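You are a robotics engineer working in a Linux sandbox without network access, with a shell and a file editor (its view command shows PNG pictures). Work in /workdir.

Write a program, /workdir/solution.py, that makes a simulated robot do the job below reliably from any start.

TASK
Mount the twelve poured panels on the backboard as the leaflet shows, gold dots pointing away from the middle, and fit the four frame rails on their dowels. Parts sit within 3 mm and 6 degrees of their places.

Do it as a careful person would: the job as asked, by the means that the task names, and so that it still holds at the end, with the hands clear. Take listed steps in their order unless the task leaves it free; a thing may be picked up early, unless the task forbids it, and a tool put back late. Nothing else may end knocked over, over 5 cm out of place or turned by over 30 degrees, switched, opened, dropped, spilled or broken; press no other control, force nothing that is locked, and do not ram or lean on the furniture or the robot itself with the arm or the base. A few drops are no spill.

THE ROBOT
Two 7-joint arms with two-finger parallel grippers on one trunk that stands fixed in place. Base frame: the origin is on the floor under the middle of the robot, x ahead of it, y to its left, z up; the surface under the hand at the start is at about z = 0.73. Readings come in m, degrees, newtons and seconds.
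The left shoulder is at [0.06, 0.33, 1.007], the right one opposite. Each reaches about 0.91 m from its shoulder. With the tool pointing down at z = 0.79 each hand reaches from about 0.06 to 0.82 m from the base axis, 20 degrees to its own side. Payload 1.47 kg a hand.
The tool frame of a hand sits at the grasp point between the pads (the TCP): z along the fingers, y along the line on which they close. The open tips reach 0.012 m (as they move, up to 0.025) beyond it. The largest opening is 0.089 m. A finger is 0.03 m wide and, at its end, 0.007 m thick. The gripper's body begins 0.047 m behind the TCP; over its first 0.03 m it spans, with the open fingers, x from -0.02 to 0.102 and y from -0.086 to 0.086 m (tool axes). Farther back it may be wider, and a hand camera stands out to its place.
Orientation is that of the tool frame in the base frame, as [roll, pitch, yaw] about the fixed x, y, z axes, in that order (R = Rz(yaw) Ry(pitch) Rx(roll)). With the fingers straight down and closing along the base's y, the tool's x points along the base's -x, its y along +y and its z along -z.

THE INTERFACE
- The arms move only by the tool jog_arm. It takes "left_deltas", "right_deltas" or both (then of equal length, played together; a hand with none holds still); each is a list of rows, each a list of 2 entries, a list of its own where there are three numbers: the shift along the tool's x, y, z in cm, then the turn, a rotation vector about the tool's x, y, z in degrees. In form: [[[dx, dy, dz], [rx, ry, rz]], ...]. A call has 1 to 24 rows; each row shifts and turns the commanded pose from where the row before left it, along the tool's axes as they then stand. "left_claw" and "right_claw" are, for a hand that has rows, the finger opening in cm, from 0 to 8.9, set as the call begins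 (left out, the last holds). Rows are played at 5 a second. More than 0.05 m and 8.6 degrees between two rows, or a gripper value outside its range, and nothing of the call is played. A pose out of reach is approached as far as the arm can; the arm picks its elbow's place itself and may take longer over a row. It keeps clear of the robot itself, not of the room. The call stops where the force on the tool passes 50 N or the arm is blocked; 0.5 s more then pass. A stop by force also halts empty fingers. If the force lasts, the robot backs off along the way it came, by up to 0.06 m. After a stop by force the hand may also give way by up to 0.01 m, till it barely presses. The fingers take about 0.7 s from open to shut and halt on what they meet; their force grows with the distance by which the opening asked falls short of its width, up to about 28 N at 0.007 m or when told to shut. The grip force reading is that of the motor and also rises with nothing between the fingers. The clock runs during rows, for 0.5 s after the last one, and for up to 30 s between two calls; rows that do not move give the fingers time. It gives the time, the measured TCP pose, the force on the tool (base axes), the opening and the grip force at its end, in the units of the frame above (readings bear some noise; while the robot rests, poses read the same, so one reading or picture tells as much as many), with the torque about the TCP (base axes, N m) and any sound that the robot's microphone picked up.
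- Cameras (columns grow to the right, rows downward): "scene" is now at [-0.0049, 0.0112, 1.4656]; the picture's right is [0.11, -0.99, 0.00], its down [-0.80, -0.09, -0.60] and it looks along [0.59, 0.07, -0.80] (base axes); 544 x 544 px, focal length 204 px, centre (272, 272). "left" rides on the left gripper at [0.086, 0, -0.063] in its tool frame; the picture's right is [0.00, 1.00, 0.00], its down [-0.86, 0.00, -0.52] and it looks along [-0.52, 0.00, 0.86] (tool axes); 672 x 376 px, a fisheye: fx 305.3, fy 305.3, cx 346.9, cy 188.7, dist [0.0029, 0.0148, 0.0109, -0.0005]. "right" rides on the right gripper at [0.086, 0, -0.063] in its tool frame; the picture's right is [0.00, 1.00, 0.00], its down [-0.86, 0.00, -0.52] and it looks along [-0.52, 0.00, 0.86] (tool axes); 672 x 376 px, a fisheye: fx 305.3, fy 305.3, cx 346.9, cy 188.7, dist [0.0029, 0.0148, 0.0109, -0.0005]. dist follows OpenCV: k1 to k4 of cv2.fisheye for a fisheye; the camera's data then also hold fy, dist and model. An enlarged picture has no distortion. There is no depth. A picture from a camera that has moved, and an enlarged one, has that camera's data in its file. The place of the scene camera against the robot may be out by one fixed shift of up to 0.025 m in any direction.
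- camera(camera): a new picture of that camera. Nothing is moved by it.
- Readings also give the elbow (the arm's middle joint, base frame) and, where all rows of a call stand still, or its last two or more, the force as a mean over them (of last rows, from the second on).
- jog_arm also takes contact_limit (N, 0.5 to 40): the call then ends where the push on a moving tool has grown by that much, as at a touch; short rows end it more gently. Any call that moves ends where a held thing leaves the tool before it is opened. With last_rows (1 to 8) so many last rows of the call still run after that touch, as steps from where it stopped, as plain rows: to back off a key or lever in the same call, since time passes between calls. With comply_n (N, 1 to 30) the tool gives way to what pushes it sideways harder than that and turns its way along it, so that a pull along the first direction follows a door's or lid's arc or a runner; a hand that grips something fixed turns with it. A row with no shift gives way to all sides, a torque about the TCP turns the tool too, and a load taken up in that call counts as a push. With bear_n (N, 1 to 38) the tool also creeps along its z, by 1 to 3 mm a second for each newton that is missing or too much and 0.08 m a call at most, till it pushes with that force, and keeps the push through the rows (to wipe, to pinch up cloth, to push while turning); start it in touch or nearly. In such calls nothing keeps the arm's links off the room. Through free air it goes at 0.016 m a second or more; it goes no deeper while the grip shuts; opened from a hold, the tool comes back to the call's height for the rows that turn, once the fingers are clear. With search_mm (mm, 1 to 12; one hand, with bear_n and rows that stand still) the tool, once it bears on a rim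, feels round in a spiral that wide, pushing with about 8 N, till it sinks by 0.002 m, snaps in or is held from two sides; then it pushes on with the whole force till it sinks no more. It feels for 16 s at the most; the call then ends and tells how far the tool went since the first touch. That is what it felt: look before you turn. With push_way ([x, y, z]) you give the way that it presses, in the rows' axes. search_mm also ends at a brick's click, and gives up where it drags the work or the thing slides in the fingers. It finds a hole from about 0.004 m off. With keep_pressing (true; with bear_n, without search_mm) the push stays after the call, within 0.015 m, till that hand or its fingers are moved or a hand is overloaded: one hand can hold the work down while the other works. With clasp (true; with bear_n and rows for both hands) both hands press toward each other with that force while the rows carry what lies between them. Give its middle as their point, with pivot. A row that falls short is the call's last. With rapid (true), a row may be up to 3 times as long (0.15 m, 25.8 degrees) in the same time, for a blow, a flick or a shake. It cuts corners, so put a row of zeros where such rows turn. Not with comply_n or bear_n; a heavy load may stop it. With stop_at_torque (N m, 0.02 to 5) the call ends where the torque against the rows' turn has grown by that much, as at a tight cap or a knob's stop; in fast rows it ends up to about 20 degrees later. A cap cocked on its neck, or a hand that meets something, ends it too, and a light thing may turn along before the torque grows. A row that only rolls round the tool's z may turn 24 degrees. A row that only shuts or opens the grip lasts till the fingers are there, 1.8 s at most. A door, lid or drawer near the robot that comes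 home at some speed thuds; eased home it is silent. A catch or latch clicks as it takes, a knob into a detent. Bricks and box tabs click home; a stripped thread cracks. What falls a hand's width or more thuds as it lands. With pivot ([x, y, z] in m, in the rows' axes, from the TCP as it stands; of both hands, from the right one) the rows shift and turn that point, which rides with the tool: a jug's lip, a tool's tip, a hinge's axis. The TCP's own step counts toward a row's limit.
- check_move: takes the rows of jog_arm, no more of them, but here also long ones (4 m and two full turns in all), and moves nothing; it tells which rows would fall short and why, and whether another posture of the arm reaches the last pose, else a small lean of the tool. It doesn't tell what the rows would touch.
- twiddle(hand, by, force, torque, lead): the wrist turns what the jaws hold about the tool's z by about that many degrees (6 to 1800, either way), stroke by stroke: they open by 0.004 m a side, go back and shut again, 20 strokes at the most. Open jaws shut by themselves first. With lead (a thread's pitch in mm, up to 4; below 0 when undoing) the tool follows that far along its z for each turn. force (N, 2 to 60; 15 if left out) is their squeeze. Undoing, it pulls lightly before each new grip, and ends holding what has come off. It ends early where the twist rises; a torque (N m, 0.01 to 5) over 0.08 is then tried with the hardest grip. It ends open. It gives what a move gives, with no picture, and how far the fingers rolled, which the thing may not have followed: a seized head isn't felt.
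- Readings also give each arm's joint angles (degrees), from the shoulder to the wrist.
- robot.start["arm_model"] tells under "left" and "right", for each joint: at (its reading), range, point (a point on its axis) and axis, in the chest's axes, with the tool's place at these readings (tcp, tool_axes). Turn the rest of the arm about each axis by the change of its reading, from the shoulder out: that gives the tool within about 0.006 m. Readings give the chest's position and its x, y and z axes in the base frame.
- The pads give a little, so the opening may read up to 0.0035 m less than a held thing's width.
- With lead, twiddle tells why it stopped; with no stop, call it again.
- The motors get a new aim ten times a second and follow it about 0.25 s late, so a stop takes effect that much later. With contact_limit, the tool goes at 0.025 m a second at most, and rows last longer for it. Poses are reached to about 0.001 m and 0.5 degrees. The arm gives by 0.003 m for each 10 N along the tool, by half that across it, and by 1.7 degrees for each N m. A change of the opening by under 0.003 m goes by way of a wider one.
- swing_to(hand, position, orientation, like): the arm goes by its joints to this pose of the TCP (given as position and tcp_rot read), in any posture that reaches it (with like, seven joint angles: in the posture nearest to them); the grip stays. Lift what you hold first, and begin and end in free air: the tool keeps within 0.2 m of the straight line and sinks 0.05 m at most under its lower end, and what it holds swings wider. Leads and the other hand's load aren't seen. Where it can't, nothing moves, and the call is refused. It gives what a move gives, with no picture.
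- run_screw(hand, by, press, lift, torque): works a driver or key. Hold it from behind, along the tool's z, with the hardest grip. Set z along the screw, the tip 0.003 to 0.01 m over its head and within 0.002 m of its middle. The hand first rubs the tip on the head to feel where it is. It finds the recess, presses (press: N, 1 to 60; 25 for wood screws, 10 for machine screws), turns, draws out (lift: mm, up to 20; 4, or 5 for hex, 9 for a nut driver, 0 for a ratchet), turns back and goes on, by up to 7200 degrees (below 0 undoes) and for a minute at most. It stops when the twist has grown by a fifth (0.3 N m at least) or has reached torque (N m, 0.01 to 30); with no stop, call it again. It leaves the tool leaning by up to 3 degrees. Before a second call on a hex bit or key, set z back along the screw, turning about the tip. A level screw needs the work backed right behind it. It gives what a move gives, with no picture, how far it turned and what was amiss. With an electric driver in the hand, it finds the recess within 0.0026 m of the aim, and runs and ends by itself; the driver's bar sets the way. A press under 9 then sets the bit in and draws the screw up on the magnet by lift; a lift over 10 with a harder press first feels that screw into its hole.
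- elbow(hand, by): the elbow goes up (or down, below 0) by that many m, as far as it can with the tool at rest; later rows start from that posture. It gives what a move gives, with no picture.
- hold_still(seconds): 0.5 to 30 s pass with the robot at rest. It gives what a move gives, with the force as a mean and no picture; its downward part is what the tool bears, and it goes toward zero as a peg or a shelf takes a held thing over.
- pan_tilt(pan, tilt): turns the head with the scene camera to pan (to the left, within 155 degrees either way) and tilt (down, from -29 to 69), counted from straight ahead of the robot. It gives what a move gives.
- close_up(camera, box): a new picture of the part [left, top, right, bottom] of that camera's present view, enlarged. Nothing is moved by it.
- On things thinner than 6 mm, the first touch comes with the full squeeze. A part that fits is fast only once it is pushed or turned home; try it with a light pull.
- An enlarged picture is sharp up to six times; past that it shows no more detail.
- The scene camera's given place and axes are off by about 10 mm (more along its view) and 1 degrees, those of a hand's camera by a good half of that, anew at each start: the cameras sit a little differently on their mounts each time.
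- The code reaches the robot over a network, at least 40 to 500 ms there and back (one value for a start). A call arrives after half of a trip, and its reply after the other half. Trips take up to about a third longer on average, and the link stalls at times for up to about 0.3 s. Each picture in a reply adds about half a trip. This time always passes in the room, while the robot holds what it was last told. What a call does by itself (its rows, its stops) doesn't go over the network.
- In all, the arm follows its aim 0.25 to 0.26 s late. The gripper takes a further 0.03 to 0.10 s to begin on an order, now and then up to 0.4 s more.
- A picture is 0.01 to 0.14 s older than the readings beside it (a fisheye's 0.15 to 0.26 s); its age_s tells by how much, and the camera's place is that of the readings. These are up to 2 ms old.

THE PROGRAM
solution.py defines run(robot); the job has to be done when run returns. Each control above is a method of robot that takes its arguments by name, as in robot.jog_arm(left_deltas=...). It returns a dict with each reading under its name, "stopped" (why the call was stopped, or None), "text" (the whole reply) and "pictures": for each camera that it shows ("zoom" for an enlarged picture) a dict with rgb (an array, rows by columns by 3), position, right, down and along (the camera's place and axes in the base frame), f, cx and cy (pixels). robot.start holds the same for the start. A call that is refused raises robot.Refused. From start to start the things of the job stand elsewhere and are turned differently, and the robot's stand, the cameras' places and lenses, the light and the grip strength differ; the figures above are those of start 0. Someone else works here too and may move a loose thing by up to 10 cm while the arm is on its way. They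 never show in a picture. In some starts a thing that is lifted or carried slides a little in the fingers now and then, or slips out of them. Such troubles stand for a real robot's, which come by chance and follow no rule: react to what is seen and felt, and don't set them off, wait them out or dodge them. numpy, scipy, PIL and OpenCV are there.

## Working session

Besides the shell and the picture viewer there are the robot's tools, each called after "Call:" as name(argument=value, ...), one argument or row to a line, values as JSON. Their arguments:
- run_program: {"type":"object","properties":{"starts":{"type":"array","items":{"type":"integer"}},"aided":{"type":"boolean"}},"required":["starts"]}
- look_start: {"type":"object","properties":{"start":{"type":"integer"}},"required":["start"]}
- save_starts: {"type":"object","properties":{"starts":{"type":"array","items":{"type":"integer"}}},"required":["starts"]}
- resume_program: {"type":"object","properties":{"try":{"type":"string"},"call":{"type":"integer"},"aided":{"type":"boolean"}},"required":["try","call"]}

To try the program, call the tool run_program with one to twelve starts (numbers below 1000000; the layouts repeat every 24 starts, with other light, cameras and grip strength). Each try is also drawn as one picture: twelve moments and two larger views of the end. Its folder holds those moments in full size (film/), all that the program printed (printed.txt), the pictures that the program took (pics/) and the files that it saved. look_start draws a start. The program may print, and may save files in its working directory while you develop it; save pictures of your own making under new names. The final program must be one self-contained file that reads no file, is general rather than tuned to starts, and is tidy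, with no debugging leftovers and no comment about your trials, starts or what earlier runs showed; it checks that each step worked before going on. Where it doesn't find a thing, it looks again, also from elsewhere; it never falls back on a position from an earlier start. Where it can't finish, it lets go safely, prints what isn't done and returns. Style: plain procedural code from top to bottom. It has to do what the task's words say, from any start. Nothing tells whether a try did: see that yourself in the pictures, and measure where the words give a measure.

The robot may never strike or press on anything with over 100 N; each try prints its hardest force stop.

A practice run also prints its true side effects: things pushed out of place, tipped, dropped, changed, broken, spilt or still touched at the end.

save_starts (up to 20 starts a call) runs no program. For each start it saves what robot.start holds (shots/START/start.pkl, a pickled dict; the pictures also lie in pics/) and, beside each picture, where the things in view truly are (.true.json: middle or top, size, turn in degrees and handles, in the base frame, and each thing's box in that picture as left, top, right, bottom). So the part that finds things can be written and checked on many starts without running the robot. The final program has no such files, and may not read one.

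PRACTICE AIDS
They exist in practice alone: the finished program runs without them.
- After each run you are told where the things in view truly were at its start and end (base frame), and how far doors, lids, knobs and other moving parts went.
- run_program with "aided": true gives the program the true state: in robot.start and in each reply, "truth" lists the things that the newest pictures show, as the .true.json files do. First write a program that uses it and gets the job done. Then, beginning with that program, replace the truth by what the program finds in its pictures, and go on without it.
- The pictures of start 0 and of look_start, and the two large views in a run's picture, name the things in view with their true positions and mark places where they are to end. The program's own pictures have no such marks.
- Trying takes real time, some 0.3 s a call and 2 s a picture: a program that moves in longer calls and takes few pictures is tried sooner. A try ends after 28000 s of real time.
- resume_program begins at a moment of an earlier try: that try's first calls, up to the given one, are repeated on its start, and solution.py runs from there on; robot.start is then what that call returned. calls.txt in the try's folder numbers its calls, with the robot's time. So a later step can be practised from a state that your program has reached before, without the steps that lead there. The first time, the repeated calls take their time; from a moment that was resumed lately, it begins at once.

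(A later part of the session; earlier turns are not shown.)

View /workdir/runs/023_start177/film.png

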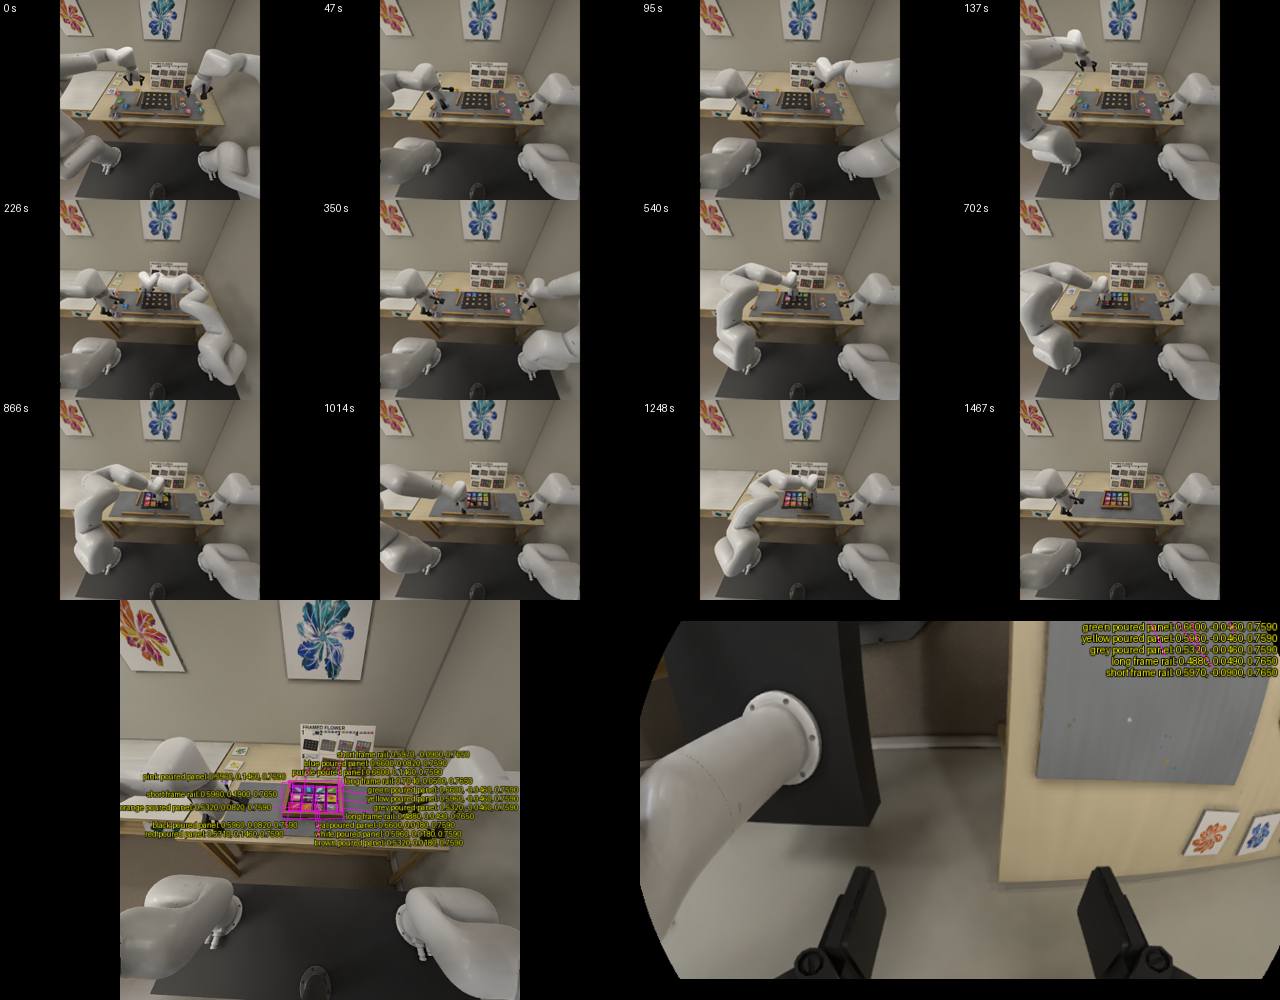

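Call:
run_program(
  starts=[184,185,186,187,188,189,190,191,192,193,194,195],
  aided=false,
)

```text
start 184: the program ran to its end; ended at 1301 s after 801 calls; force stops 0; side effects: none; picture: runs/024_start184/film.png
truly, at the start (base frame, m): purple poured panel middle [0.649, -0.175, 0.744], turned 124.0 degrees; blue poured panel middle [0.505, 0.532, 0.749], turned -66.0 degrees; teal poured panel middle [0.542, -0.35, 0.746], turned 162.0 degrees; green poured panel middle [0.383, 0.55, 0.747], turned 32.0 degrees; pink poured panel middle [0.379, -0.319, 0.749], turned -34.0 degrees; black poured panel middle [0.367, 0.41, 0.749], turned -91.0 degrees; white poured panel middle [0.291, -0.291, 0.749], turned 49.0 degrees; yellow poured panel middle [0.516, 0.443, 0.749], turned 1.0 degrees; red poured panel middle [0.465, 0.365, 0.749], turned -94.0 degrees; orange poured panel middle [0.459, -0.17, 0.749], turned 19.0 degrees; brown poured panel middle [0.629, 0.437, 0.747], turned 29.0 degrees; grey poured panel middle [0.559, -0.238, 0.749], turned 29.0 degrees; long frame rail middle [0.31, 0.265, 0.755], turned -90.0 degrees; long frame rail middle [0.31, -0.065, 0.755], turned -90.0 degrees; short frame rail middle [0.48, 0.3, 0.755], turned 0.0 degrees; short frame rail middle [0.536, -0.091, 0.755], turned 175.0 degrees
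truly, at the end (base frame, m): purple poured panel middle [0.56, 0.197, 0.759], turned -90.0 degrees; blue poured panel middle [0.56, 0.133, 0.759], turned -90.0 degrees; teal poured panel middle [0.56, 0.068, 0.759], turned -90.0 degrees; green poured panel middle [0.56, 0.004, 0.759], turned -90.0 degrees; pink poured panel middle [0.496, 0.197, 0.759], turned -90.0 degrees; black poured panel middle [0.496, 0.132, 0.759], turned -90.0 degrees; white poured panel middle [0.496, 0.069, 0.759], turned -90.0 degrees; yellow poured panel middle [0.496, 0.004, 0.759], turned -90.0 degrees; red poured panel middle [0.432, 0.196, 0.759], turned -90.0 degrees; orange poured panel middle [0.432, 0.133, 0.759], turned -90.0 degrees; brown poured panel middle [0.432, 0.069, 0.759], turned -90.0 degrees; grey poured panel middle [0.432, 0.004, 0.759], turned -90.0 degrees; long frame rail middle [0.388, 0.1, 0.765], turned -90.0 degrees; long frame rail middle [0.604, 0.101, 0.765], turned 90.0 degrees; short frame rail middle [0.496, 0.24, 0.765], turned 0.0 degrees; short frame rail middle [0.496, -0.04, 0.765], turned 180.0 degrees
panel 3 of row 2: the right hand was stopped: stopped (right hand): the held thing left the tool; the commanded pose is now the measured one
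The panels and the rails are in their places.

start 185: the program ran to its end; ended at 3802 s after 2286 calls; force stops 0; side effects: none; picture: runs/024_start185/film.png
truly, at the start (base frame, m): purple poured panel middle [0.577, -0.256, 0.749], turned 176.0 degrees; blue poured panel middle [0.797, 0.412, 0.744], turned -33.0 degrees; teal poured panel middle [0.63, -0.347, 0.747], turned 17.0 degrees; green poured panel middle [0.752, 0.53, 0.749], turned 154.0 degrees; pink poured panel middle [0.522, -0.333, 0.749], turned -143.0 degrees; black poured panel middle [0.53, 0.365, 0.749], turned -87.0 degrees; white poured panel middle [0.703, -0.275, 0.749], turned -97.0 degrees; yellow poured panel middle [0.618, 0.512, 0.749], turned 126.0 degrees; red poured panel middle [0.65, 0.351, 0.749], turned 5.0 degrees; orange poured panel middle [0.753, -0.156, 0.749], turned -103.0 degrees; brown poured panel middle [0.529, 0.495, 0.749], turned -156.0 degrees; grey poured panel middle [0.549, -0.175, 0.749], turned 3.0 degrees; long frame rail middle [0.412, 0.351, 0.739], turned 89.0 degrees; long frame rail middle [0.46, -0.065, 0.755], turned -90.0 degrees; short frame rail middle [0.626, 0.273, 0.755], turned -179.0 degrees; short frame rail middle [0.63, -0.1, 0.755], turned 0.0 degrees
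truly, at the end (base frame, m): purple poured panel middle [0.71, 0.195, 0.759], turned -90.0 degrees; blue poured panel middle [0.71, 0.131, 0.759], turned -90.0 degrees; teal poured panel middle [0.71, 0.067, 0.759], turned -90.0 degrees; green poured panel middle [0.71, 0.003, 0.759], turned -90.0 degrees; pink poured panel middle [0.647, 0.196, 0.759], turned -90.0 degrees; black poured panel middle [0.646, 0.131, 0.759], turned -90.0 degrees; white poured panel middle [0.645, 0.068, 0.759], turned -91.0 degrees; yellow poured panel middle [0.646, 0.003, 0.759], turned -90.0 degrees; red poured panel middle [0.582, 0.196, 0.759], turned -90.0 degrees; orange poured panel middle [0.582, 0.132, 0.759], turned -90.0 degrees; brown poured panel middle [0.581, 0.067, 0.759], turned -90.0 degrees; grey poured panel middle [0.581, 0.004, 0.759], turned -90.0 degrees; long frame rail middle [0.538, 0.1, 0.765], turned -90.0 degrees; long frame rail middle [0.754, 0.098, 0.765], turned -90.0 degrees; short frame rail middle [0.645, -0.04, 0.765], turned 0.0 degrees; short frame rail middle [0.647, 0.239, 0.765], turned 180.0 degrees
panel 1 of row 1: the fingers didn't close on it
the right rail: a finger met something on the way down
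the right rail: a finger met something on the way down
the right rail: a finger met something on the way down
the right rail: a finger met something on the way down
the right rail: there is no way to take it to its place
the right rail: a finger met something on the way down
the right rail: it doesn't go on its pegs
the right rail: it doesn't go on its pegs
the right rail: it doesn't go on its pegs
the right rail: it doesn't go on its pegs
the right rail: it doesn't go on its pegs
the right rail: it doesn't go on its pegs
the right rail: it doesn't go on its pegs
the right rail: it doesn't go on its pegs
the right rail: it doesn't go on its pegs
the right rail: it doesn't go on its pegs
the right rail: it doesn't go on its pegs
the right rail: it doesn't go on its pegs
the right rail: it doesn't go on its pegs
the right rail: it doesn't go on its pegs
the right rail: it doesn't go on its pegs
the right rail: it doesn't go on its pegs
the right rail: it doesn't go on its pegs
The panels and the rails are in their places.

start 186: the program ran to its end; ended at 1435 s after 836 calls; force stops 0; side effects: none; picture: runs/024_start186/film.png
truly, at the start (base frame, m): purple poured panel middle [0.465, -0.215, 0.749], turned -94.0 degrees; blue poured panel middle [0.4, 0.5, 0.747], turned 35.0 degrees; teal poured panel middle [0.598, -0.205, 0.749], turned -17.0 degrees; green poured panel middle [0.49, 0.484, 0.749], turned -102.0 degrees; pink poured panel middle [0.371, -0.207, 0.749], turned -146.0 degrees; black poured panel middle [0.417, 0.37, 0.749], turned -4.0 degrees; white poured panel middle [0.596, -0.356, 0.749], turned -150.0 degrees; yellow poured panel middle [0.501, 0.383, 0.749], turned 54.0 degrees; red poured panel middle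 [0.53, 0.304, 0.749], turned 174.0 degrees; orange poured panel middle [0.487, -0.4, 0.746], turned 84.0 degrees; brown poured panel middle [0.616, 0.464, 0.749], turned 2.0 degrees; grey poured panel middle [0.407, -0.385, 0.749], turned 162.0 degrees; long frame rail middle [0.295, 0.283, 0.755], turned 86.0 degrees; long frame rail middle [0.301, -0.146, 0.755], turned 89.0 degrees; short frame rail middle [0.48, 0.25, 0.755], turned 0.0 degrees; short frame rail middle [0.48, -0.15, 0.755], turned 0.0 degrees
truly, at the end (base frame, m): purple poured panel middle [0.56, 0.146, 0.759], turned -90.0 degrees; blue poured panel middle [0.56, 0.083, 0.759], turned -90.0 degrees; teal poured panel middle [0.56, 0.018, 0.759], turned -90.0 degrees; green poured panel middle [0.56, -0.046, 0.759], turned -90.0 degrees; pink poured panel middle [0.495, 0.146, 0.759], turned -90.0 degrees; black poured panel middle [0.496, 0.082, 0.759], turned -90.0 degrees; white poured panel middle [0.496, 0.019, 0.759], turned -90.0 degrees; yellow poured panel middle [0.496, -0.046, 0.759], turned -90.0 degrees; red poured panel middle [0.432, 0.146, 0.759], turned -90.0 degrees; orange poured panel middle [0.431, 0.082, 0.759], turned -90.0 degrees; brown poured panel middle [0.432, 0.018, 0.759], turned -90.0 degrees; grey poured panel middle [0.432, -0.046, 0.759], turned -90.0 degrees; long frame rail middle [0.388, 0.05, 0.765], turned -90.0 degrees; long frame rail middle [0.604, 0.05, 0.765], turned 90.0 degrees; short frame rail middle [0.496, 0.19, 0.765], turned 0.0 degrees; short frame rail middle [0.496, -0.09, 0.765], turned 0.0 degrees
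panel 1 of row 1: the fingers didn't close on it
The panels and the rails are in their places.

start 187: the program ran to its end; ended at 1358 s after 901 calls; force stops 0; side effects: none; picture: runs/024_start187/film.png
truly, at the start (base frame, m): purple poured panel middle [0.54, -0.203, 0.749], turned -112.0 degrees; blue poured panel middle [0.646, 0.379, 0.744], turned -73.0 degrees; teal poured panel middle [0.374, -0.196, 0.749], turned 138.0 degrees; green poured panel middle [0.437, 0.45, 0.749], turned 103.0 degrees; pink poured panel middle [0.303, -0.295, 0.749], turned 141.0 degrees; black poured panel middle [0.38, 0.365, 0.749], turned -87.0 degrees; white poured panel middle [0.623, -0.191, 0.748], turned -139.0 degrees; yellow poured panel middle [0.626, 0.483, 0.747], turned 158.0 degrees; red poured panel middle [0.51, 0.387, 0.749], turned -95.0 degrees; orange poured panel middle [0.559, -0.331, 0.749], turned 143.0 degrees; brown poured panel middle [0.547, 0.501, 0.749], turned -169.0 degrees; grey poured panel middle [0.423, -0.322, 0.749], turned -17.0 degrees; long frame rail middle [0.31, 0.265, 0.755], turned -90.0 degrees; long frame rail middle [0.31, -0.065, 0.755], turned -90.0 degrees; short frame rail middle [0.48, 0.3, 0.755], turned 0.0 degrees; short frame rail middle [0.466, -0.102, 0.755], turned -175.0 degrees
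truly, at the end (base frame, m): purple poured panel middle [0.56, 0.196, 0.759], turned -90.0 degrees; blue poured panel middle [0.56, 0.132, 0.759], turned -90.0 degrees; teal poured panel middle [0.559, 0.067, 0.759], turned -90.0 degrees; green poured panel middle [0.559, 0.004, 0.759], turned -90.0 degrees; pink poured panel middle [0.495, 0.196, 0.759], turned -90.0 degrees; black poured panel middle [0.495, 0.132, 0.759], turned -90.0 degrees; white poured panel middle [0.496, 0.068, 0.759], turned -90.0 degrees; yellow poured panel middle [0.495, 0.004, 0.759], turned -90.0 degrees; red poured panel middle [0.432, 0.197, 0.759], turned -90.0 degrees; orange poured panel middle [0.431, 0.132, 0.759], turned -90.0 degrees; brown poured panel middle [0.431, 0.068, 0.759], turned -90.0 degrees; grey poured panel middle [0.431, 0.004, 0.759], turned -90.0 degrees; long frame rail middle [0.604, 0.099, 0.765], turned -90.0 degrees; long frame rail middle [0.388, 0.1, 0.765], turned -90.0 degrees; short frame rail middle [0.496, 0.24, 0.765], turned 0.0 degrees; short frame rail middle [0.495, -0.04, 0.765], turned 0.0 degrees
panel 3 of row 1: the fingers didn't close on it
panel 1 of row 2: it has slipped out
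panel 4 of row 2: the left hand was stopped: stopped (left hand): the held thing left the tool; the commanded pose is now the measured one
the left rail: it didn't come up in the fingers
The panels and the rails are in their places.

start 188: the program ran to its end; ended at 1534 s after 1044 calls; force stops 0; side effects: none; picture: runs/024_start188/film.png
truly, at the start (base frame, m): purple poured panel middle [0.567, -0.154, 0.749], turned 161.0 degrees; blue poured panel middle [0.664, 0.476, 0.749], turned -178.0 degrees; teal poured panel middle [0.483, -0.388, 0.749], turned -8.0 degrees; green poured panel middle [0.579, 0.435, 0.749], turned -160.0 degrees; pink poured panel middle [0.48, -0.3, 0.749], turned -177.0 degrees; black poured panel middle [0.583, 0.322, 0.749], turned -142.0 degrees; white poured panel middle [0.612, -0.287, 0.749], turned -110.0 degrees; yellow poured panel middle [0.705, 0.404, 0.749], turned 102.0 degrees; red poured panel middle [0.395, 0.439, 0.749], turned -116.0 degrees; orange poured panel middle [0.733, -0.209, 0.746], turned 35.0 degrees; brown poured panel middle [0.481, 0.474, 0.749], turned 81.0 degrees; grey poured panel middle [0.486, -0.172, 0.749], turned 54.0 degrees; long frame rail middle [0.41, 0.215, 0.755], turned -90.0 degrees; long frame rail middle [0.402, -0.225, 0.755], turned -84.0 degrees; short frame rail middle [0.58, 0.25, 0.755], turned 0.0 degrees; short frame rail middle [0.651, -0.425, 0.739], turned 2.0 degrees
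truly, at the end (base frame, m): purple poured panel middle [0.66, 0.147, 0.759], turned -90.0 degrees; blue poured panel middle [0.66, 0.082, 0.759], turned -90.0 degrees; teal poured panel middle [0.66, 0.018, 0.759], turned -90.0 degrees; green poured panel middle [0.66, -0.045, 0.759], turned -90.0 degrees; pink poured panel middle [0.596, 0.147, 0.759], turned -90.0 degrees; black poured panel middle [0.596, 0.082, 0.759], turned -90.0 degrees; white poured panel middle [0.596, 0.019, 0.759], turned -90.0 degrees; yellow poured panel middle [0.596, -0.045, 0.759], turned -90.0 degrees; red poured panel middle [0.531, 0.146, 0.759], turned -90.0 degrees; orange poured panel middle [0.531, 0.082, 0.759], turned -90.0 degrees; brown poured panel middle [0.532, 0.018, 0.759], turned -90.0 degrees; grey poured panel middle [0.532, -0.046, 0.759], turned -90.0 degrees; long frame rail middle [0.704, 0.051, 0.765], turned 90.0 degrees; long frame rail middle [0.488, 0.051, 0.765], turned -90.0 degrees; short frame rail middle [0.596, 0.191, 0.765], turned -180.0 degrees; short frame rail middle [0.597, -0.09, 0.765], turned 0.0 degrees
panel 1 of row 2: a finger met something on the way down
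the right rail: a finger met something on the way down
The panels and the rails are in their places.

start 189: the program ran to its end; ended at 1187 s after 837 calls; force stops 0; side effects: none; picture: runs/024_start189/film.png
truly, at the start (base frame, m): purple poured panel middle [0.507, -0.284, 0.749], turned 99.0 degrees; blue poured panel middle [0.475, 0.569, 0.749], turned -175.0 degrees; teal poured panel middle [0.646, -0.198, 0.749], turned 101.0 degrees; green poured panel middle [0.726, 0.421, 0.747], turned -15.0 degrees; pink poured panel middle [0.688, -0.276, 0.749], turned 83.0 degrees; black poured panel middle [0.591, 0.599, 0.747], turned -103.0 degrees; white poured panel middle [0.402, -0.258, 0.749], turned 33.0 degrees; yellow poured panel middle [0.694, 0.542, 0.749], turned 39.0 degrees; red poured panel middle [0.577, 0.412, 0.749], turned -177.0 degrees; orange poured panel middle [0.615, -0.108, 0.749], turned -5.0 degrees; brown poured panel middle [0.389, 0.54, 0.749], turned 138.0 degrees; grey poured panel middle [0.48, -0.115, 0.749], turned -177.0 degrees; long frame rail middle [0.41, 0.315, 0.755], turned -90.0 degrees; long frame rail middle [0.41, -0.015, 0.755], turned -90.0 degrees; short frame rail middle [0.58, 0.35, 0.755], turned 0.0 degrees; short frame rail middle [0.58, -0.05, 0.755], turned 0.0 degrees
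truly, at the end (base frame, m): purple poured panel middle [0.66, 0.245, 0.759], turned -89.0 degrees; blue poured panel middle [0.66, 0.182, 0.759], turned -90.0 degrees; teal poured panel middle [0.66, 0.118, 0.759], turned -90.0 degrees; green poured panel middle [0.66, 0.054, 0.759], turned -90.0 degrees; pink poured panel middle [0.596, 0.246, 0.759], turned -90.0 degrees; black poured panel middle [0.596, 0.181, 0.759], turned -90.0 degrees; white poured panel middle [0.596, 0.118, 0.759], turned -90.0 degrees; yellow poured panel middle [0.596, 0.054, 0.759], turned -90.0 degrees; red poured panel middle [0.532, 0.246, 0.759], turned -90.0 degrees; orange poured panel middle [0.532, 0.181, 0.759], turned -90.0 degrees; brown poured panel middle [0.532, 0.117, 0.759], turned -90.0 degrees; grey poured panel middle [0.532, 0.053, 0.759], turned -90.0 degrees; long frame rail middle [0.704, 0.149, 0.765], turned 90.0 degrees; long frame rail middle [0.488, 0.149, 0.765], turned 90.0 degrees; short frame rail middle [0.596, 0.29, 0.765], turned 0.0 degrees; short frame rail middle [0.596, 0.009, 0.765], turned -180.0 degrees
The panels and the rails are in their places.

start 190: the program ran to its end; ended at 1725 s after 1021 calls; force stops 0; side effects: none; picture: runs/024_start190/film.png
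truly, at the start (base frame, m): purple poured panel middle [0.584, -0.198, 0.749], turned -177.0 degrees; blue poured panel middle [0.615, 0.247, 0.749], turned 100.0 degrees; teal poured panel middle [0.623, -0.333, 0.749], turned -156.0 degrees; green poured panel middle [0.525, 0.333, 0.749], turned 85.0 degrees; pink poured panel middle [0.778, -0.315, 0.746], turned 90.0 degrees; black poured panel middle [0.441, 0.446, 0.749], turned -118.0 degrees; white poured panel middle [0.541, -0.309, 0.749], turned 94.0 degrees; yellow poured panel middle [0.721, 0.484, 0.749], turned -141.0 degrees; red poured panel middle [0.59, 0.483, 0.749], turned 96.0 degrees; orange poured panel middle [0.702, -0.314, 0.749], turned 9.0 degrees; brown poured panel middle [0.741, 0.282, 0.749], turned -177.0 degrees; grey poured panel middle [0.45, -0.314, 0.749], turned 33.0 degrees; long frame rail middle [0.46, 0.215, 0.755], turned -90.0 degrees; long frame rail middle [0.46, -0.115, 0.755], turned -90.0 degrees; short frame rail middle [0.806, 0.418, 0.739], turned 83.0 degrees; short frame rail middle [0.63, -0.15, 0.755], turned 0.0 degrees
truly, at the end (base frame, m): purple poured panel middle [0.71, 0.146, 0.759], turned -90.0 degrees; blue poured panel middle [0.71, 0.082, 0.759], turned -90.0 degrees; teal poured panel middle [0.71, 0.018, 0.759], turned -90.0 degrees; green poured panel middle [0.71, -0.046, 0.759], turned -90.0 degrees; pink poured panel middle [0.646, 0.146, 0.759], turned -90.0 degrees; black poured panel middle [0.646, 0.082, 0.759], turned -90.0 degrees; white poured panel middle [0.646, 0.018, 0.759], turned -90.0 degrees; yellow poured panel middle [0.646, -0.046, 0.759], turned -90.0 degrees; red poured panel middle [0.582, 0.146, 0.759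], turned -90.0 degrees; orange poured panel middle [0.582, 0.082, 0.759], turned -90.0 degrees; brown poured panel middle [0.581, 0.018, 0.759], turned -90.0 degrees; grey poured panel middle [0.582, -0.046, 0.759], turned -90.0 degrees; long frame rail middle [0.538, 0.05, 0.765], turned 90.0 degrees; long frame rail middle [0.754, 0.05, 0.765], turned -90.0 degrees; short frame rail middle [0.646, -0.09, 0.765], turned 180.0 degrees; short frame rail middle [0.646, 0.19, 0.765], turned 0.0 degrees
the right rail: a finger met something on the way down
the right rail: the other hand met something as it came for it
The panels and the rails are in their places.

start 191: the program ran to its end; ended at 1448 s after 884 calls; force stops 0; side effects: none; picture: runs/024_start191/film.png
truly, at the start (base frame, m): purple poured panel middle [0.615, -0.265, 0.749], turned -94.0 degrees; blue poured panel middle [0.774, 0.336, 0.748], turned 174.0 degrees; teal poured panel middle [0.744, -0.248, 0.749], turned -95.0 degrees; green poured panel middle [0.698, 0.299, 0.749], turned 72.0 degrees; pink poured panel middle [0.616, -0.337, 0.749], turned -92.0 degrees; black poured panel middle [0.483, 0.365, 0.749], turned -109.0 degrees; white poured panel middle [0.668, -0.423, 0.749], turned 102.0 degrees; yellow poured panel middle [0.782, 0.404, 0.746], turned 83.0 degrees; red poured panel middle [0.573, 0.261, 0.749], turned -2.0 degrees; orange poured panel middle [0.752, -0.335, 0.749], turned 63.0 degrees; brown poured panel middle [0.692, 0.437, 0.749], turned 32.0 degrees; grey poured panel middle [0.53, -0.265, 0.749], turned -177.0 degrees; long frame rail middle [0.46, 0.165, 0.755], turned -90.0 degrees; long frame rail middle [0.436, -0.193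, 0.755], turned 85.0 degrees; short frame rail middle [0.63, 0.2, 0.755], turned 0.0 degrees; short frame rail middle [0.585, -0.189, 0.755], turned -9.0 degrees
truly, at the end (base frame, m): purple poured panel middle [0.71, 0.096, 0.759], turned -91.0 degrees; blue poured panel middle [0.71, 0.032, 0.759], turned -90.0 degrees; teal poured panel middle [0.71, -0.032, 0.759], turned -90.0 degrees; green poured panel middle [0.71, -0.096, 0.759], turned -90.0 degrees; pink poured panel middle [0.646, 0.096, 0.759], turned -90.0 degrees; black poured panel middle [0.646, 0.032, 0.759], turned -90.0 degrees; white poured panel middle [0.646, -0.032, 0.759], turned -90.0 degrees; yellow poured panel middle [0.646, -0.096, 0.759], turned -90.0 degrees; red poured panel middle [0.582, 0.096, 0.759], turned -90.0 degrees; orange poured panel middle [0.582, 0.032, 0.759], turned -90.0 degrees; brown poured panel middle [0.582, -0.032, 0.759], turned -90.0 degrees; grey poured panel middle [0.582, -0.096, 0.759], turned -91.0 degrees; long frame rail middle [0.754, 0.0, 0.765], turned -90.0 degrees; long frame rail middle [0.538, 0.0, 0.765], turned 90.0 degrees; short frame rail middle [0.646, 0.14, 0.765], turned -180.0 degrees; short frame rail middle [0.646, -0.14, 0.765], turned 0.0 degrees
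The panels and the rails are in their places.

start 192: the program ran to its end; ended at 1502 s after 842 calls; force stops 0; side effects: none; picture: runs/024_start192/film.png
truly, at the start (base frame, m): purple poured panel middle [0.318, -0.347, 0.749], turned 146.0 degrees; blue poured panel middle [0.314, 0.429, 0.749], turned -174.0 degrees; teal poured panel middle [0.465, -0.3, 0.749], turned -94.0 degrees; green poured panel middle [0.648, 0.385, 0.744], turned -126.0 degrees; pink poured panel middle [0.597, -0.372, 0.749], turned -142.0 degrees; black poured panel middle [0.475, 0.338, 0.749], turned 7.0 degrees; white poured panel middle [0.398, -0.211, 0.749], turned -90.0 degrees; yellow poured panel middle [0.553, 0.306, 0.749], turned 146.0 degrees; red poured panel middle [0.417, 0.5, 0.747], turned 52.0 degrees; orange poured panel middle [0.567, -0.282, 0.749], turned 161.0 degrees; brown poured panel middle [0.481, 0.413, 0.749], turned -175.0 degrees; grey poured panel middle [0.496, -0.399, 0.747], turned 52.0 degrees; long frame rail middle [0.31, 0.215, 0.755], turned -90.0 degrees; long frame rail middle [0.31, -0.115, 0.755], turned -90.0 degrees; short frame rail middle [0.48, 0.25, 0.755], turned 0.0 degrees; short frame rail middle [0.48, -0.15, 0.755], turned 0.0 degrees
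truly, at the end (base frame, m): purple poured panel middle [0.56, 0.145, 0.759], turned -90.0 degrees; blue poured panel middle [0.56, 0.082, 0.759], turned -90.0 degrees; teal poured panel middle [0.56, 0.018, 0.759], turned -90.0 degrees; green poured panel middle [0.56, -0.046, 0.759], turned -90.0 degrees; pink poured panel middle [0.496, 0.146, 0.759], turned -90.0 degrees; black poured panel middle [0.496, 0.081, 0.759], turned -90.0 degrees; white poured panel middle [0.496, 0.017, 0.759], turned -90.0 degrees; yellow poured panel middle [0.496, -0.047, 0.759], turned -90.0 degrees; red poured panel middle [0.432, 0.146, 0.759], turned -89.0 degrees; orange poured panel middle [0.432, 0.081, 0.759], turned -90.0 degrees; brown poured panel middle [0.432, 0.017, 0.759], turned -90.0 degrees; grey poured panel middle [0.432, -0.046, 0.759], turned -90.0 degrees; long frame rail middle [0.388, 0.049, 0.765], turned 90.0 degrees; long frame rail middle [0.604, 0.049, 0.765], turned -90.0 degrees; short frame rail middle [0.496, 0.19, 0.765], turned 180.0 degrees; short frame rail middle [0.496, -0.091, 0.765], turned 180.0 degrees
The panels and the rails are in their places.

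start 193: the program ran to its end; ended at 1339 s after 863 calls; force stops 0; side effects: none; picture: runs/024_start193/film.png
truly, at the start (base frame, m): purple poured panel middle [0.57, -0.323, 0.749], turned 77.0 degrees; blue poured panel middle [0.588, 0.533, 0.749], turned -1.0 degrees; teal poured panel middle [0.751, -0.104, 0.749], turned 4.0 degrees; green poured panel middle [0.787, 0.371, 0.745], turned 131.0 degrees; pink poured panel middle [0.555, -0.215, 0.749], turned -160.0 degrees; black poured panel middle [0.596, 0.442, 0.749], turned -56.0 degrees; white poured panel middle [0.747, -0.193, 0.749], turned -160.0 degrees; yellow poured panel middle [0.762, 0.474, 0.749], turned 26.0 degrees; red poured panel middle [0.677, 0.546, 0.747], turned 4.0 degrees; orange poured panel middle [0.644, -0.173, 0.749], turned -23.0 degrees; brown poured panel middle [0.498, 0.484, 0.749], turned 153.0 degrees; grey poured panel middle [0.45, -0.309, 0.749], turned -158.0 degrees; long frame rail middle [0.551, 0.36, 0.755], turned 6.0 degrees; long frame rail middle [0.46, -0.065, 0.755], turned -90.0 degrees; short frame rail middle [0.63, 0.3, 0.755], turned 0.0 degrees; short frame rail middle [0.712, -0.316, 0.755], turned -2.0 degrees
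truly, at the end (base frame, m): purple poured panel middle [0.71, 0.196, 0.759], turned -90.0 degrees; blue poured panel middle [0.71, 0.132, 0.759], turned -90.0 degrees; teal poured panel middle [0.709, 0.068, 0.759], turned -90.0 degrees; green poured panel middle [0.71, 0.005, 0.759], turned -90.0 degrees; pink poured panel middle [0.646, 0.197, 0.759], turned -90.0 degrees; black poured panel middle [0.646, 0.132, 0.759], turned -90.0 degrees; white poured panel middle [0.646, 0.068, 0.759], turned -90.0 degrees; yellow poured panel middle [0.646, 0.005, 0.759], turned -89.0 degrees; red poured panel middle [0.582, 0.196, 0.759], turned -90.0 degrees; orange poured panel middle [0.582, 0.133, 0.759], turned -90.0 degrees; brown poured panel middle [0.582, 0.068, 0.759], turned -90.0 degrees; grey poured panel middle [0.582, 0.004, 0.759], turned -90.0 degrees; long frame rail middle [0.538, 0.101, 0.765], turned 90.0 degrees; long frame rail middle [0.754, 0.1, 0.765], turned 90.0 degrees; short frame rail middle [0.646, 0.24, 0.765], turned 0.0 degrees; short frame rail middle [0.646, -0.04, 0.765], turned 0.0 degrees
The panels and the rails are in their places.

start 194: the program ran to its end; ended at 1216 s after 815 calls; force stops 0; side effects: none; picture: runs/024_start194/film.png
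truly, at the start (base frame, m): purple poured panel middle [0.453, -0.303, 0.749], turned -161.0 degrees; blue poured panel middle [0.609, 0.308, 0.749], turned 167.0 degrees; teal poured panel middle [0.534, -0.288, 0.749], turned -122.0 degrees; green poured panel middle [0.433, 0.459, 0.749], turned -151.0 degrees; pink poured panel middle [0.537, -0.396, 0.748], turned 36.0 degrees; black poured panel middle [0.373, 0.378, 0.749], turned -27.0 degrees; white poured panel middle [0.624, -0.358, 0.748], turned -160.0 degrees; yellow poured panel middle [0.582, 0.456, 0.749], turned -55.0 degrees; red poured panel middle [0.526, 0.302, 0.749], turned -79.0 degrees; orange poured panel middle [0.566, -0.159, 0.749], turned -112.0 degrees; brown poured panel middle [0.318, 0.464, 0.749], turned 96.0 degrees; grey poured panel middle [0.411, -0.393, 0.748], turned 164.0 degrees; long frame rail middle [0.31, 0.215, 0.755], turned -90.0 degrees; long frame rail middle [0.31, -0.115, 0.755], turned -90.0 degrees; short frame rail middle [0.48, 0.25, 0.755], turned 0.0 degrees; short frame rail middle [0.364, -0.228, 0.755], turned 92.0 degrees
truly, at the end (base frame, m): purple poured panel middle [0.56, 0.146, 0.759], turned -90.0 degrees; blue poured panel middle [0.56, 0.082, 0.759], turned -90.0 degrees; teal poured panel middle [0.56, 0.018, 0.759], turned -90.0 degrees; green poured panel middle [0.56, -0.046, 0.759], turned -90.0 degrees; pink poured panel middle [0.496, 0.147, 0.759], turned -90.0 degrees; black poured panel middle [0.496, 0.082, 0.759], turned -90.0 degrees; white poured panel middle [0.496, 0.019, 0.759], turned -90.0 degrees; yellow poured panel middle [0.496, -0.046, 0.759], turned -90.0 degrees; red poured panel middle [0.431, 0.146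, 0.759], turned -90.0 degrees; orange poured panel middle [0.432, 0.082, 0.759], turned -90.0 degrees; brown poured panel middle [0.432, 0.018, 0.759], turned -90.0 degrees; grey poured panel middle [0.432, -0.046, 0.759], turned -90.0 degrees; long frame rail middle [0.604, 0.05, 0.765], turned 90.0 degrees; long frame rail middle [0.388, 0.05, 0.765], turned 90.0 degrees; short frame rail middle [0.496, 0.19, 0.765], turned -180.0 degrees; short frame rail middle [0.496, -0.089, 0.765], turned -180.0 degrees
panel 2 of row 1: the left hand was stopped: stopped (left hand): the held thing left the tool; the commanded pose is now the measured one
The panels and the rails are in their places.

start 195: the program ran to its end; ended at 1192 s after 798 calls; force stops 0; side effects: none; picture: runs/024_start195/film.png
truly, at the start (base frame, m): purple poured panel middle [0.547, -0.38, 0.749], turned -77.0 degrees; blue poured panel middle [0.6, 0.315, 0.749], turned 2.0 degrees; teal poured panel middle [0.377, -0.375, 0.749], turned -101.0 degrees; green poured panel middle [0.701, 0.35, 0.744], turned 143.0 degrees; pink poured panel middle [0.631, -0.216, 0.749], turned 146.0 degrees; black poured panel middle [0.336, 0.433, 0.749], turned -24.0 degrees; white poured panel middle [0.652, -0.381, 0.749], turned 11.0 degrees; yellow poured panel middle [0.595, 0.444, 0.749], turned -84.0 degrees; red poured panel middle [0.413, 0.395, 0.749], turned -90.0 degrees; orange poured panel middle [0.7, -0.302, 0.744], turned 31.0 degrees; brown poured panel middle [0.464, 0.499, 0.747], turned -166.0 degrees; grey poured panel middle [0.514, -0.3, 0.749], turned -14.0 degrees; long frame rail middle [0.36, 0.215, 0.755], turned -90.0 degrees; long frame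 rail middle [0.36, -0.115, 0.755], turned -90.0 degrees; short frame rail middle [0.53, 0.25, 0.755], turned 0.0 degrees; short frame rail middle [0.482, -0.174, 0.755], turned -6.0 degrees
truly, at the end (base frame, m): purple poured panel middle [0.61, 0.146, 0.759], turned -90.0 degrees; blue poured panel middle [0.61, 0.082, 0.759], turned -90.0 degrees; teal poured panel middle [0.61, 0.018, 0.759], turned -90.0 degrees; green poured panel middle [0.61, -0.046, 0.759], turned -90.0 degrees; pink poured panel middle [0.546, 0.147, 0.759], turned -90.0 degrees; black poured panel middle [0.546, 0.083, 0.759], turned -90.0 degrees; white poured panel middle [0.545, 0.018, 0.759], turned -90.0 degrees; yellow poured panel middle [0.545, -0.046, 0.759], turned -90.0 degrees; red poured panel middle [0.482, 0.147, 0.759], turned -90.0 degrees; orange poured panel middle [0.482, 0.083, 0.759], turned -90.0 degrees; brown poured panel middle [0.482, 0.019, 0.759], turned -90.0 degrees; grey poured panel middle [0.482, -0.046, 0.759], turned -90.0 degrees; long frame rail middle [0.654, 0.05, 0.765], turned 90.0 degrees; long frame rail middle [0.438, 0.05, 0.765], turned 90.0 degrees; short frame rail middle [0.546, 0.19, 0.765], turned 0.0 degrees; short frame rail middle [0.546, -0.09, 0.765], turned 180.0 degrees
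panel 3 of row 3: it isn't where it was
The panels and the rails are in their places.
```

View /workdir/runs/024_start185/film.png

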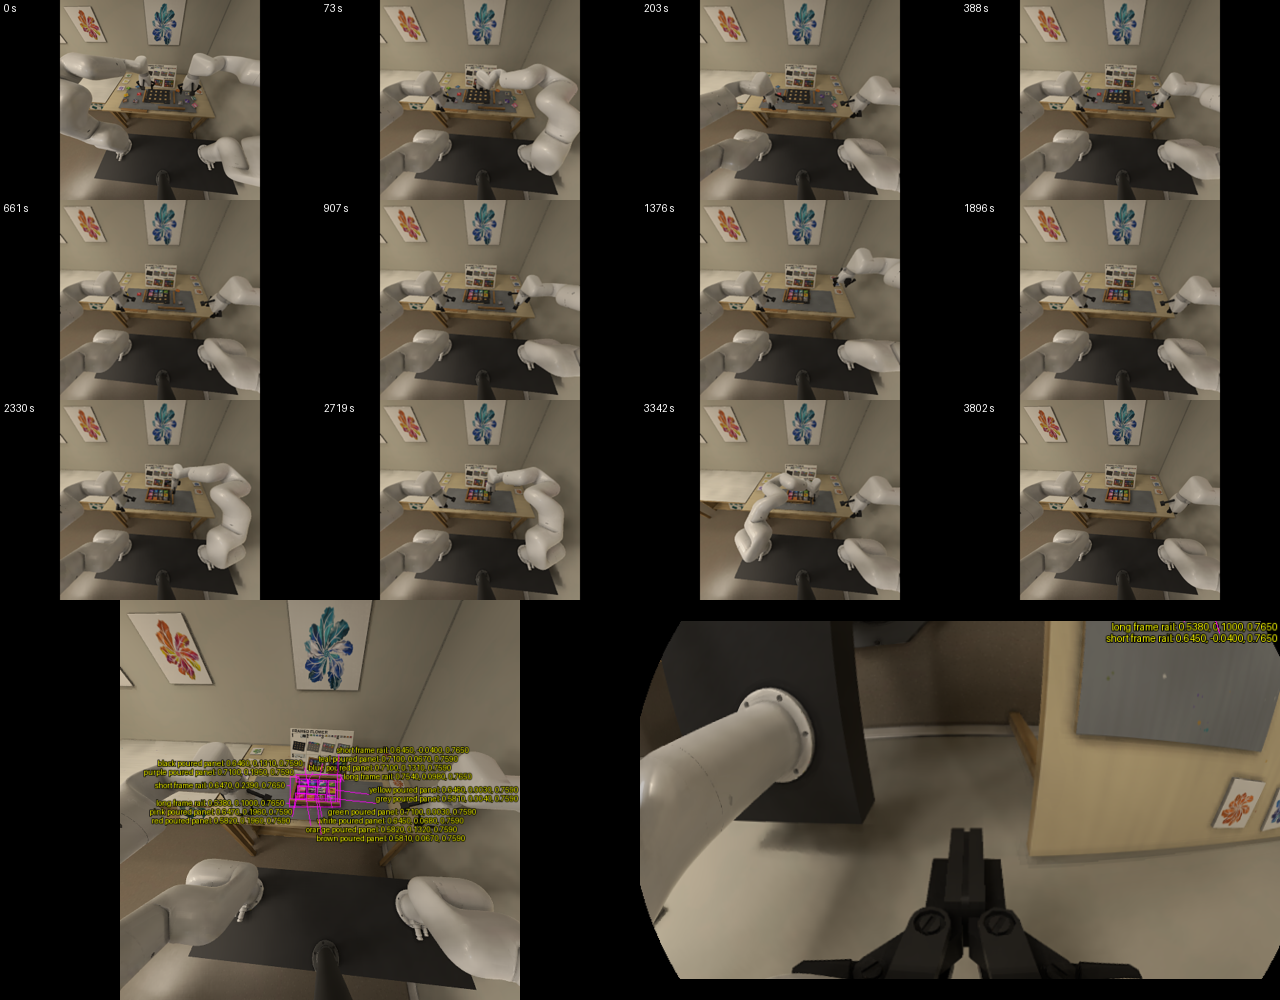

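```bash
cd /workdir && ls runs/024_start185/pics | wc -l && ls runs/024_start185/pics | tail -5 && ls runs/024_start185/film && sed -n '1,3p;1200,1215p' runs/024_start185/calls.txt | cut -c1-260; wc -l src/*.py; grep -n "^def " src/p5*.py src/p6*.py
```

```text
900
990_zoom.png
995_zoom.json
995_zoom.png
998_zoom.json
998_zoom.png
00_0s.png
01_73s.png
02_203s.png
03_388s.png
04_661s.png
05_907s.png
06_1376s.png
07_1896s.png
08_2330s.png
09_2719s.png
10_3342s.png
11_3802s.png
1 3.0 s swing_to
2 4.5 s swing_to
3 6.0 s swing_to
1200 2055.5 s jog_arm
1201 2055.7 s close_up
1202 2056.8 s swing_to
1203 2057.1 s close_up
1204 2059.3 s jog_arm
1205 2059.6 s close_up
1206 2061.3 s jog_arm
1207 2061.5 s close_up
1208 2062.8 s swing_to
1209 2063.0 s close_up
1210 2065.4 s jog_arm
1211 2065.6 s close_up
1212 2067.3 s jog_arm
1213 2067.5 s close_up
1214 2068.7 s swing_to
1215 2070.8 s swing_to
   77 src/p0_head.py
  288 src/p1_geo.py
  298 src/p2_move.py
  130 src/p3a_board.py
  173 src/p3b_see.py
  131 src/p3c_rails.py
  105 src/p3d_survey.py
  222 src/p4_plan.py
  285 src/p5_hand.py
  180 src/p6_job.py
 1889 total
src/p5_hand.py:5:def feel_to(hand, goal, step=0.004, limit=5):
src/p5_hand.py:15:def glide(hand, goal):
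src/p5_hand.py:23:def back_off(hand):
src/p5_hand.py:30:def see_again(part, hand):
src/p5_hand.py:47:def still_holds(hand):
src/p5_hand.py:51:def check_load(hand, least=0.55):
src/p5_hand.py:79:def close_on(hand, part, held):
src/p5_hand.py:87:def note_obstacle(hand):
src/p5_hand.py:95:def come_to(part, plan):
src/p5_hand.py:107:def pick_up(part, plan):
src/p5_hand.py:125:def short_of(hand, goal):
src/p5_hand.py:130:def release(hand):
src/p5_hand.py:138:def let_go(hand):
src/p5_hand.py:144:def carry(hand, goal):
src/p5_hand.py:152:def set_down(hand, goal):
src/p5_hand.py:166:def put_away(hand):
src/p5_hand.py:185:def press_down(hand, force, **options):
src/p5_hand.py:191:def seat(hand, goal, aside):
src/p5_hand.py:213:def feel_height(part, point):
src/p5_hand.py:236:def meetings(giver, part, held):
src/p5_hand.py:247:def hand_over(giver):
src/p5_hand.py:275:def recover():
src/p6_job.py:5:def list_places():
src/p6_job.py:18:def is_in_place(part, place):
src/p6_job.py:26:def is_filled(place):
src/p6_job.py:30:def is_loose(part):
src/p6_job.py:34:def press_home(part, place):
src/p6_job.py:44:def make_room(part, place):
src/p6_job.py:61:def advance(part, place):
src/p6_job.py:87:def effort(part, place):
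src/p6_job.py:96:def fill(place):
src/p6_job.py:120:def still_shows(pictures, part):
src/p6_job.py:131:def inspect():
src/p6_job.py:143:def persist(step, *arguments):
src/p6_job.py:154:def complete(places):
src/p6_job.py:163:def run(robot):
```

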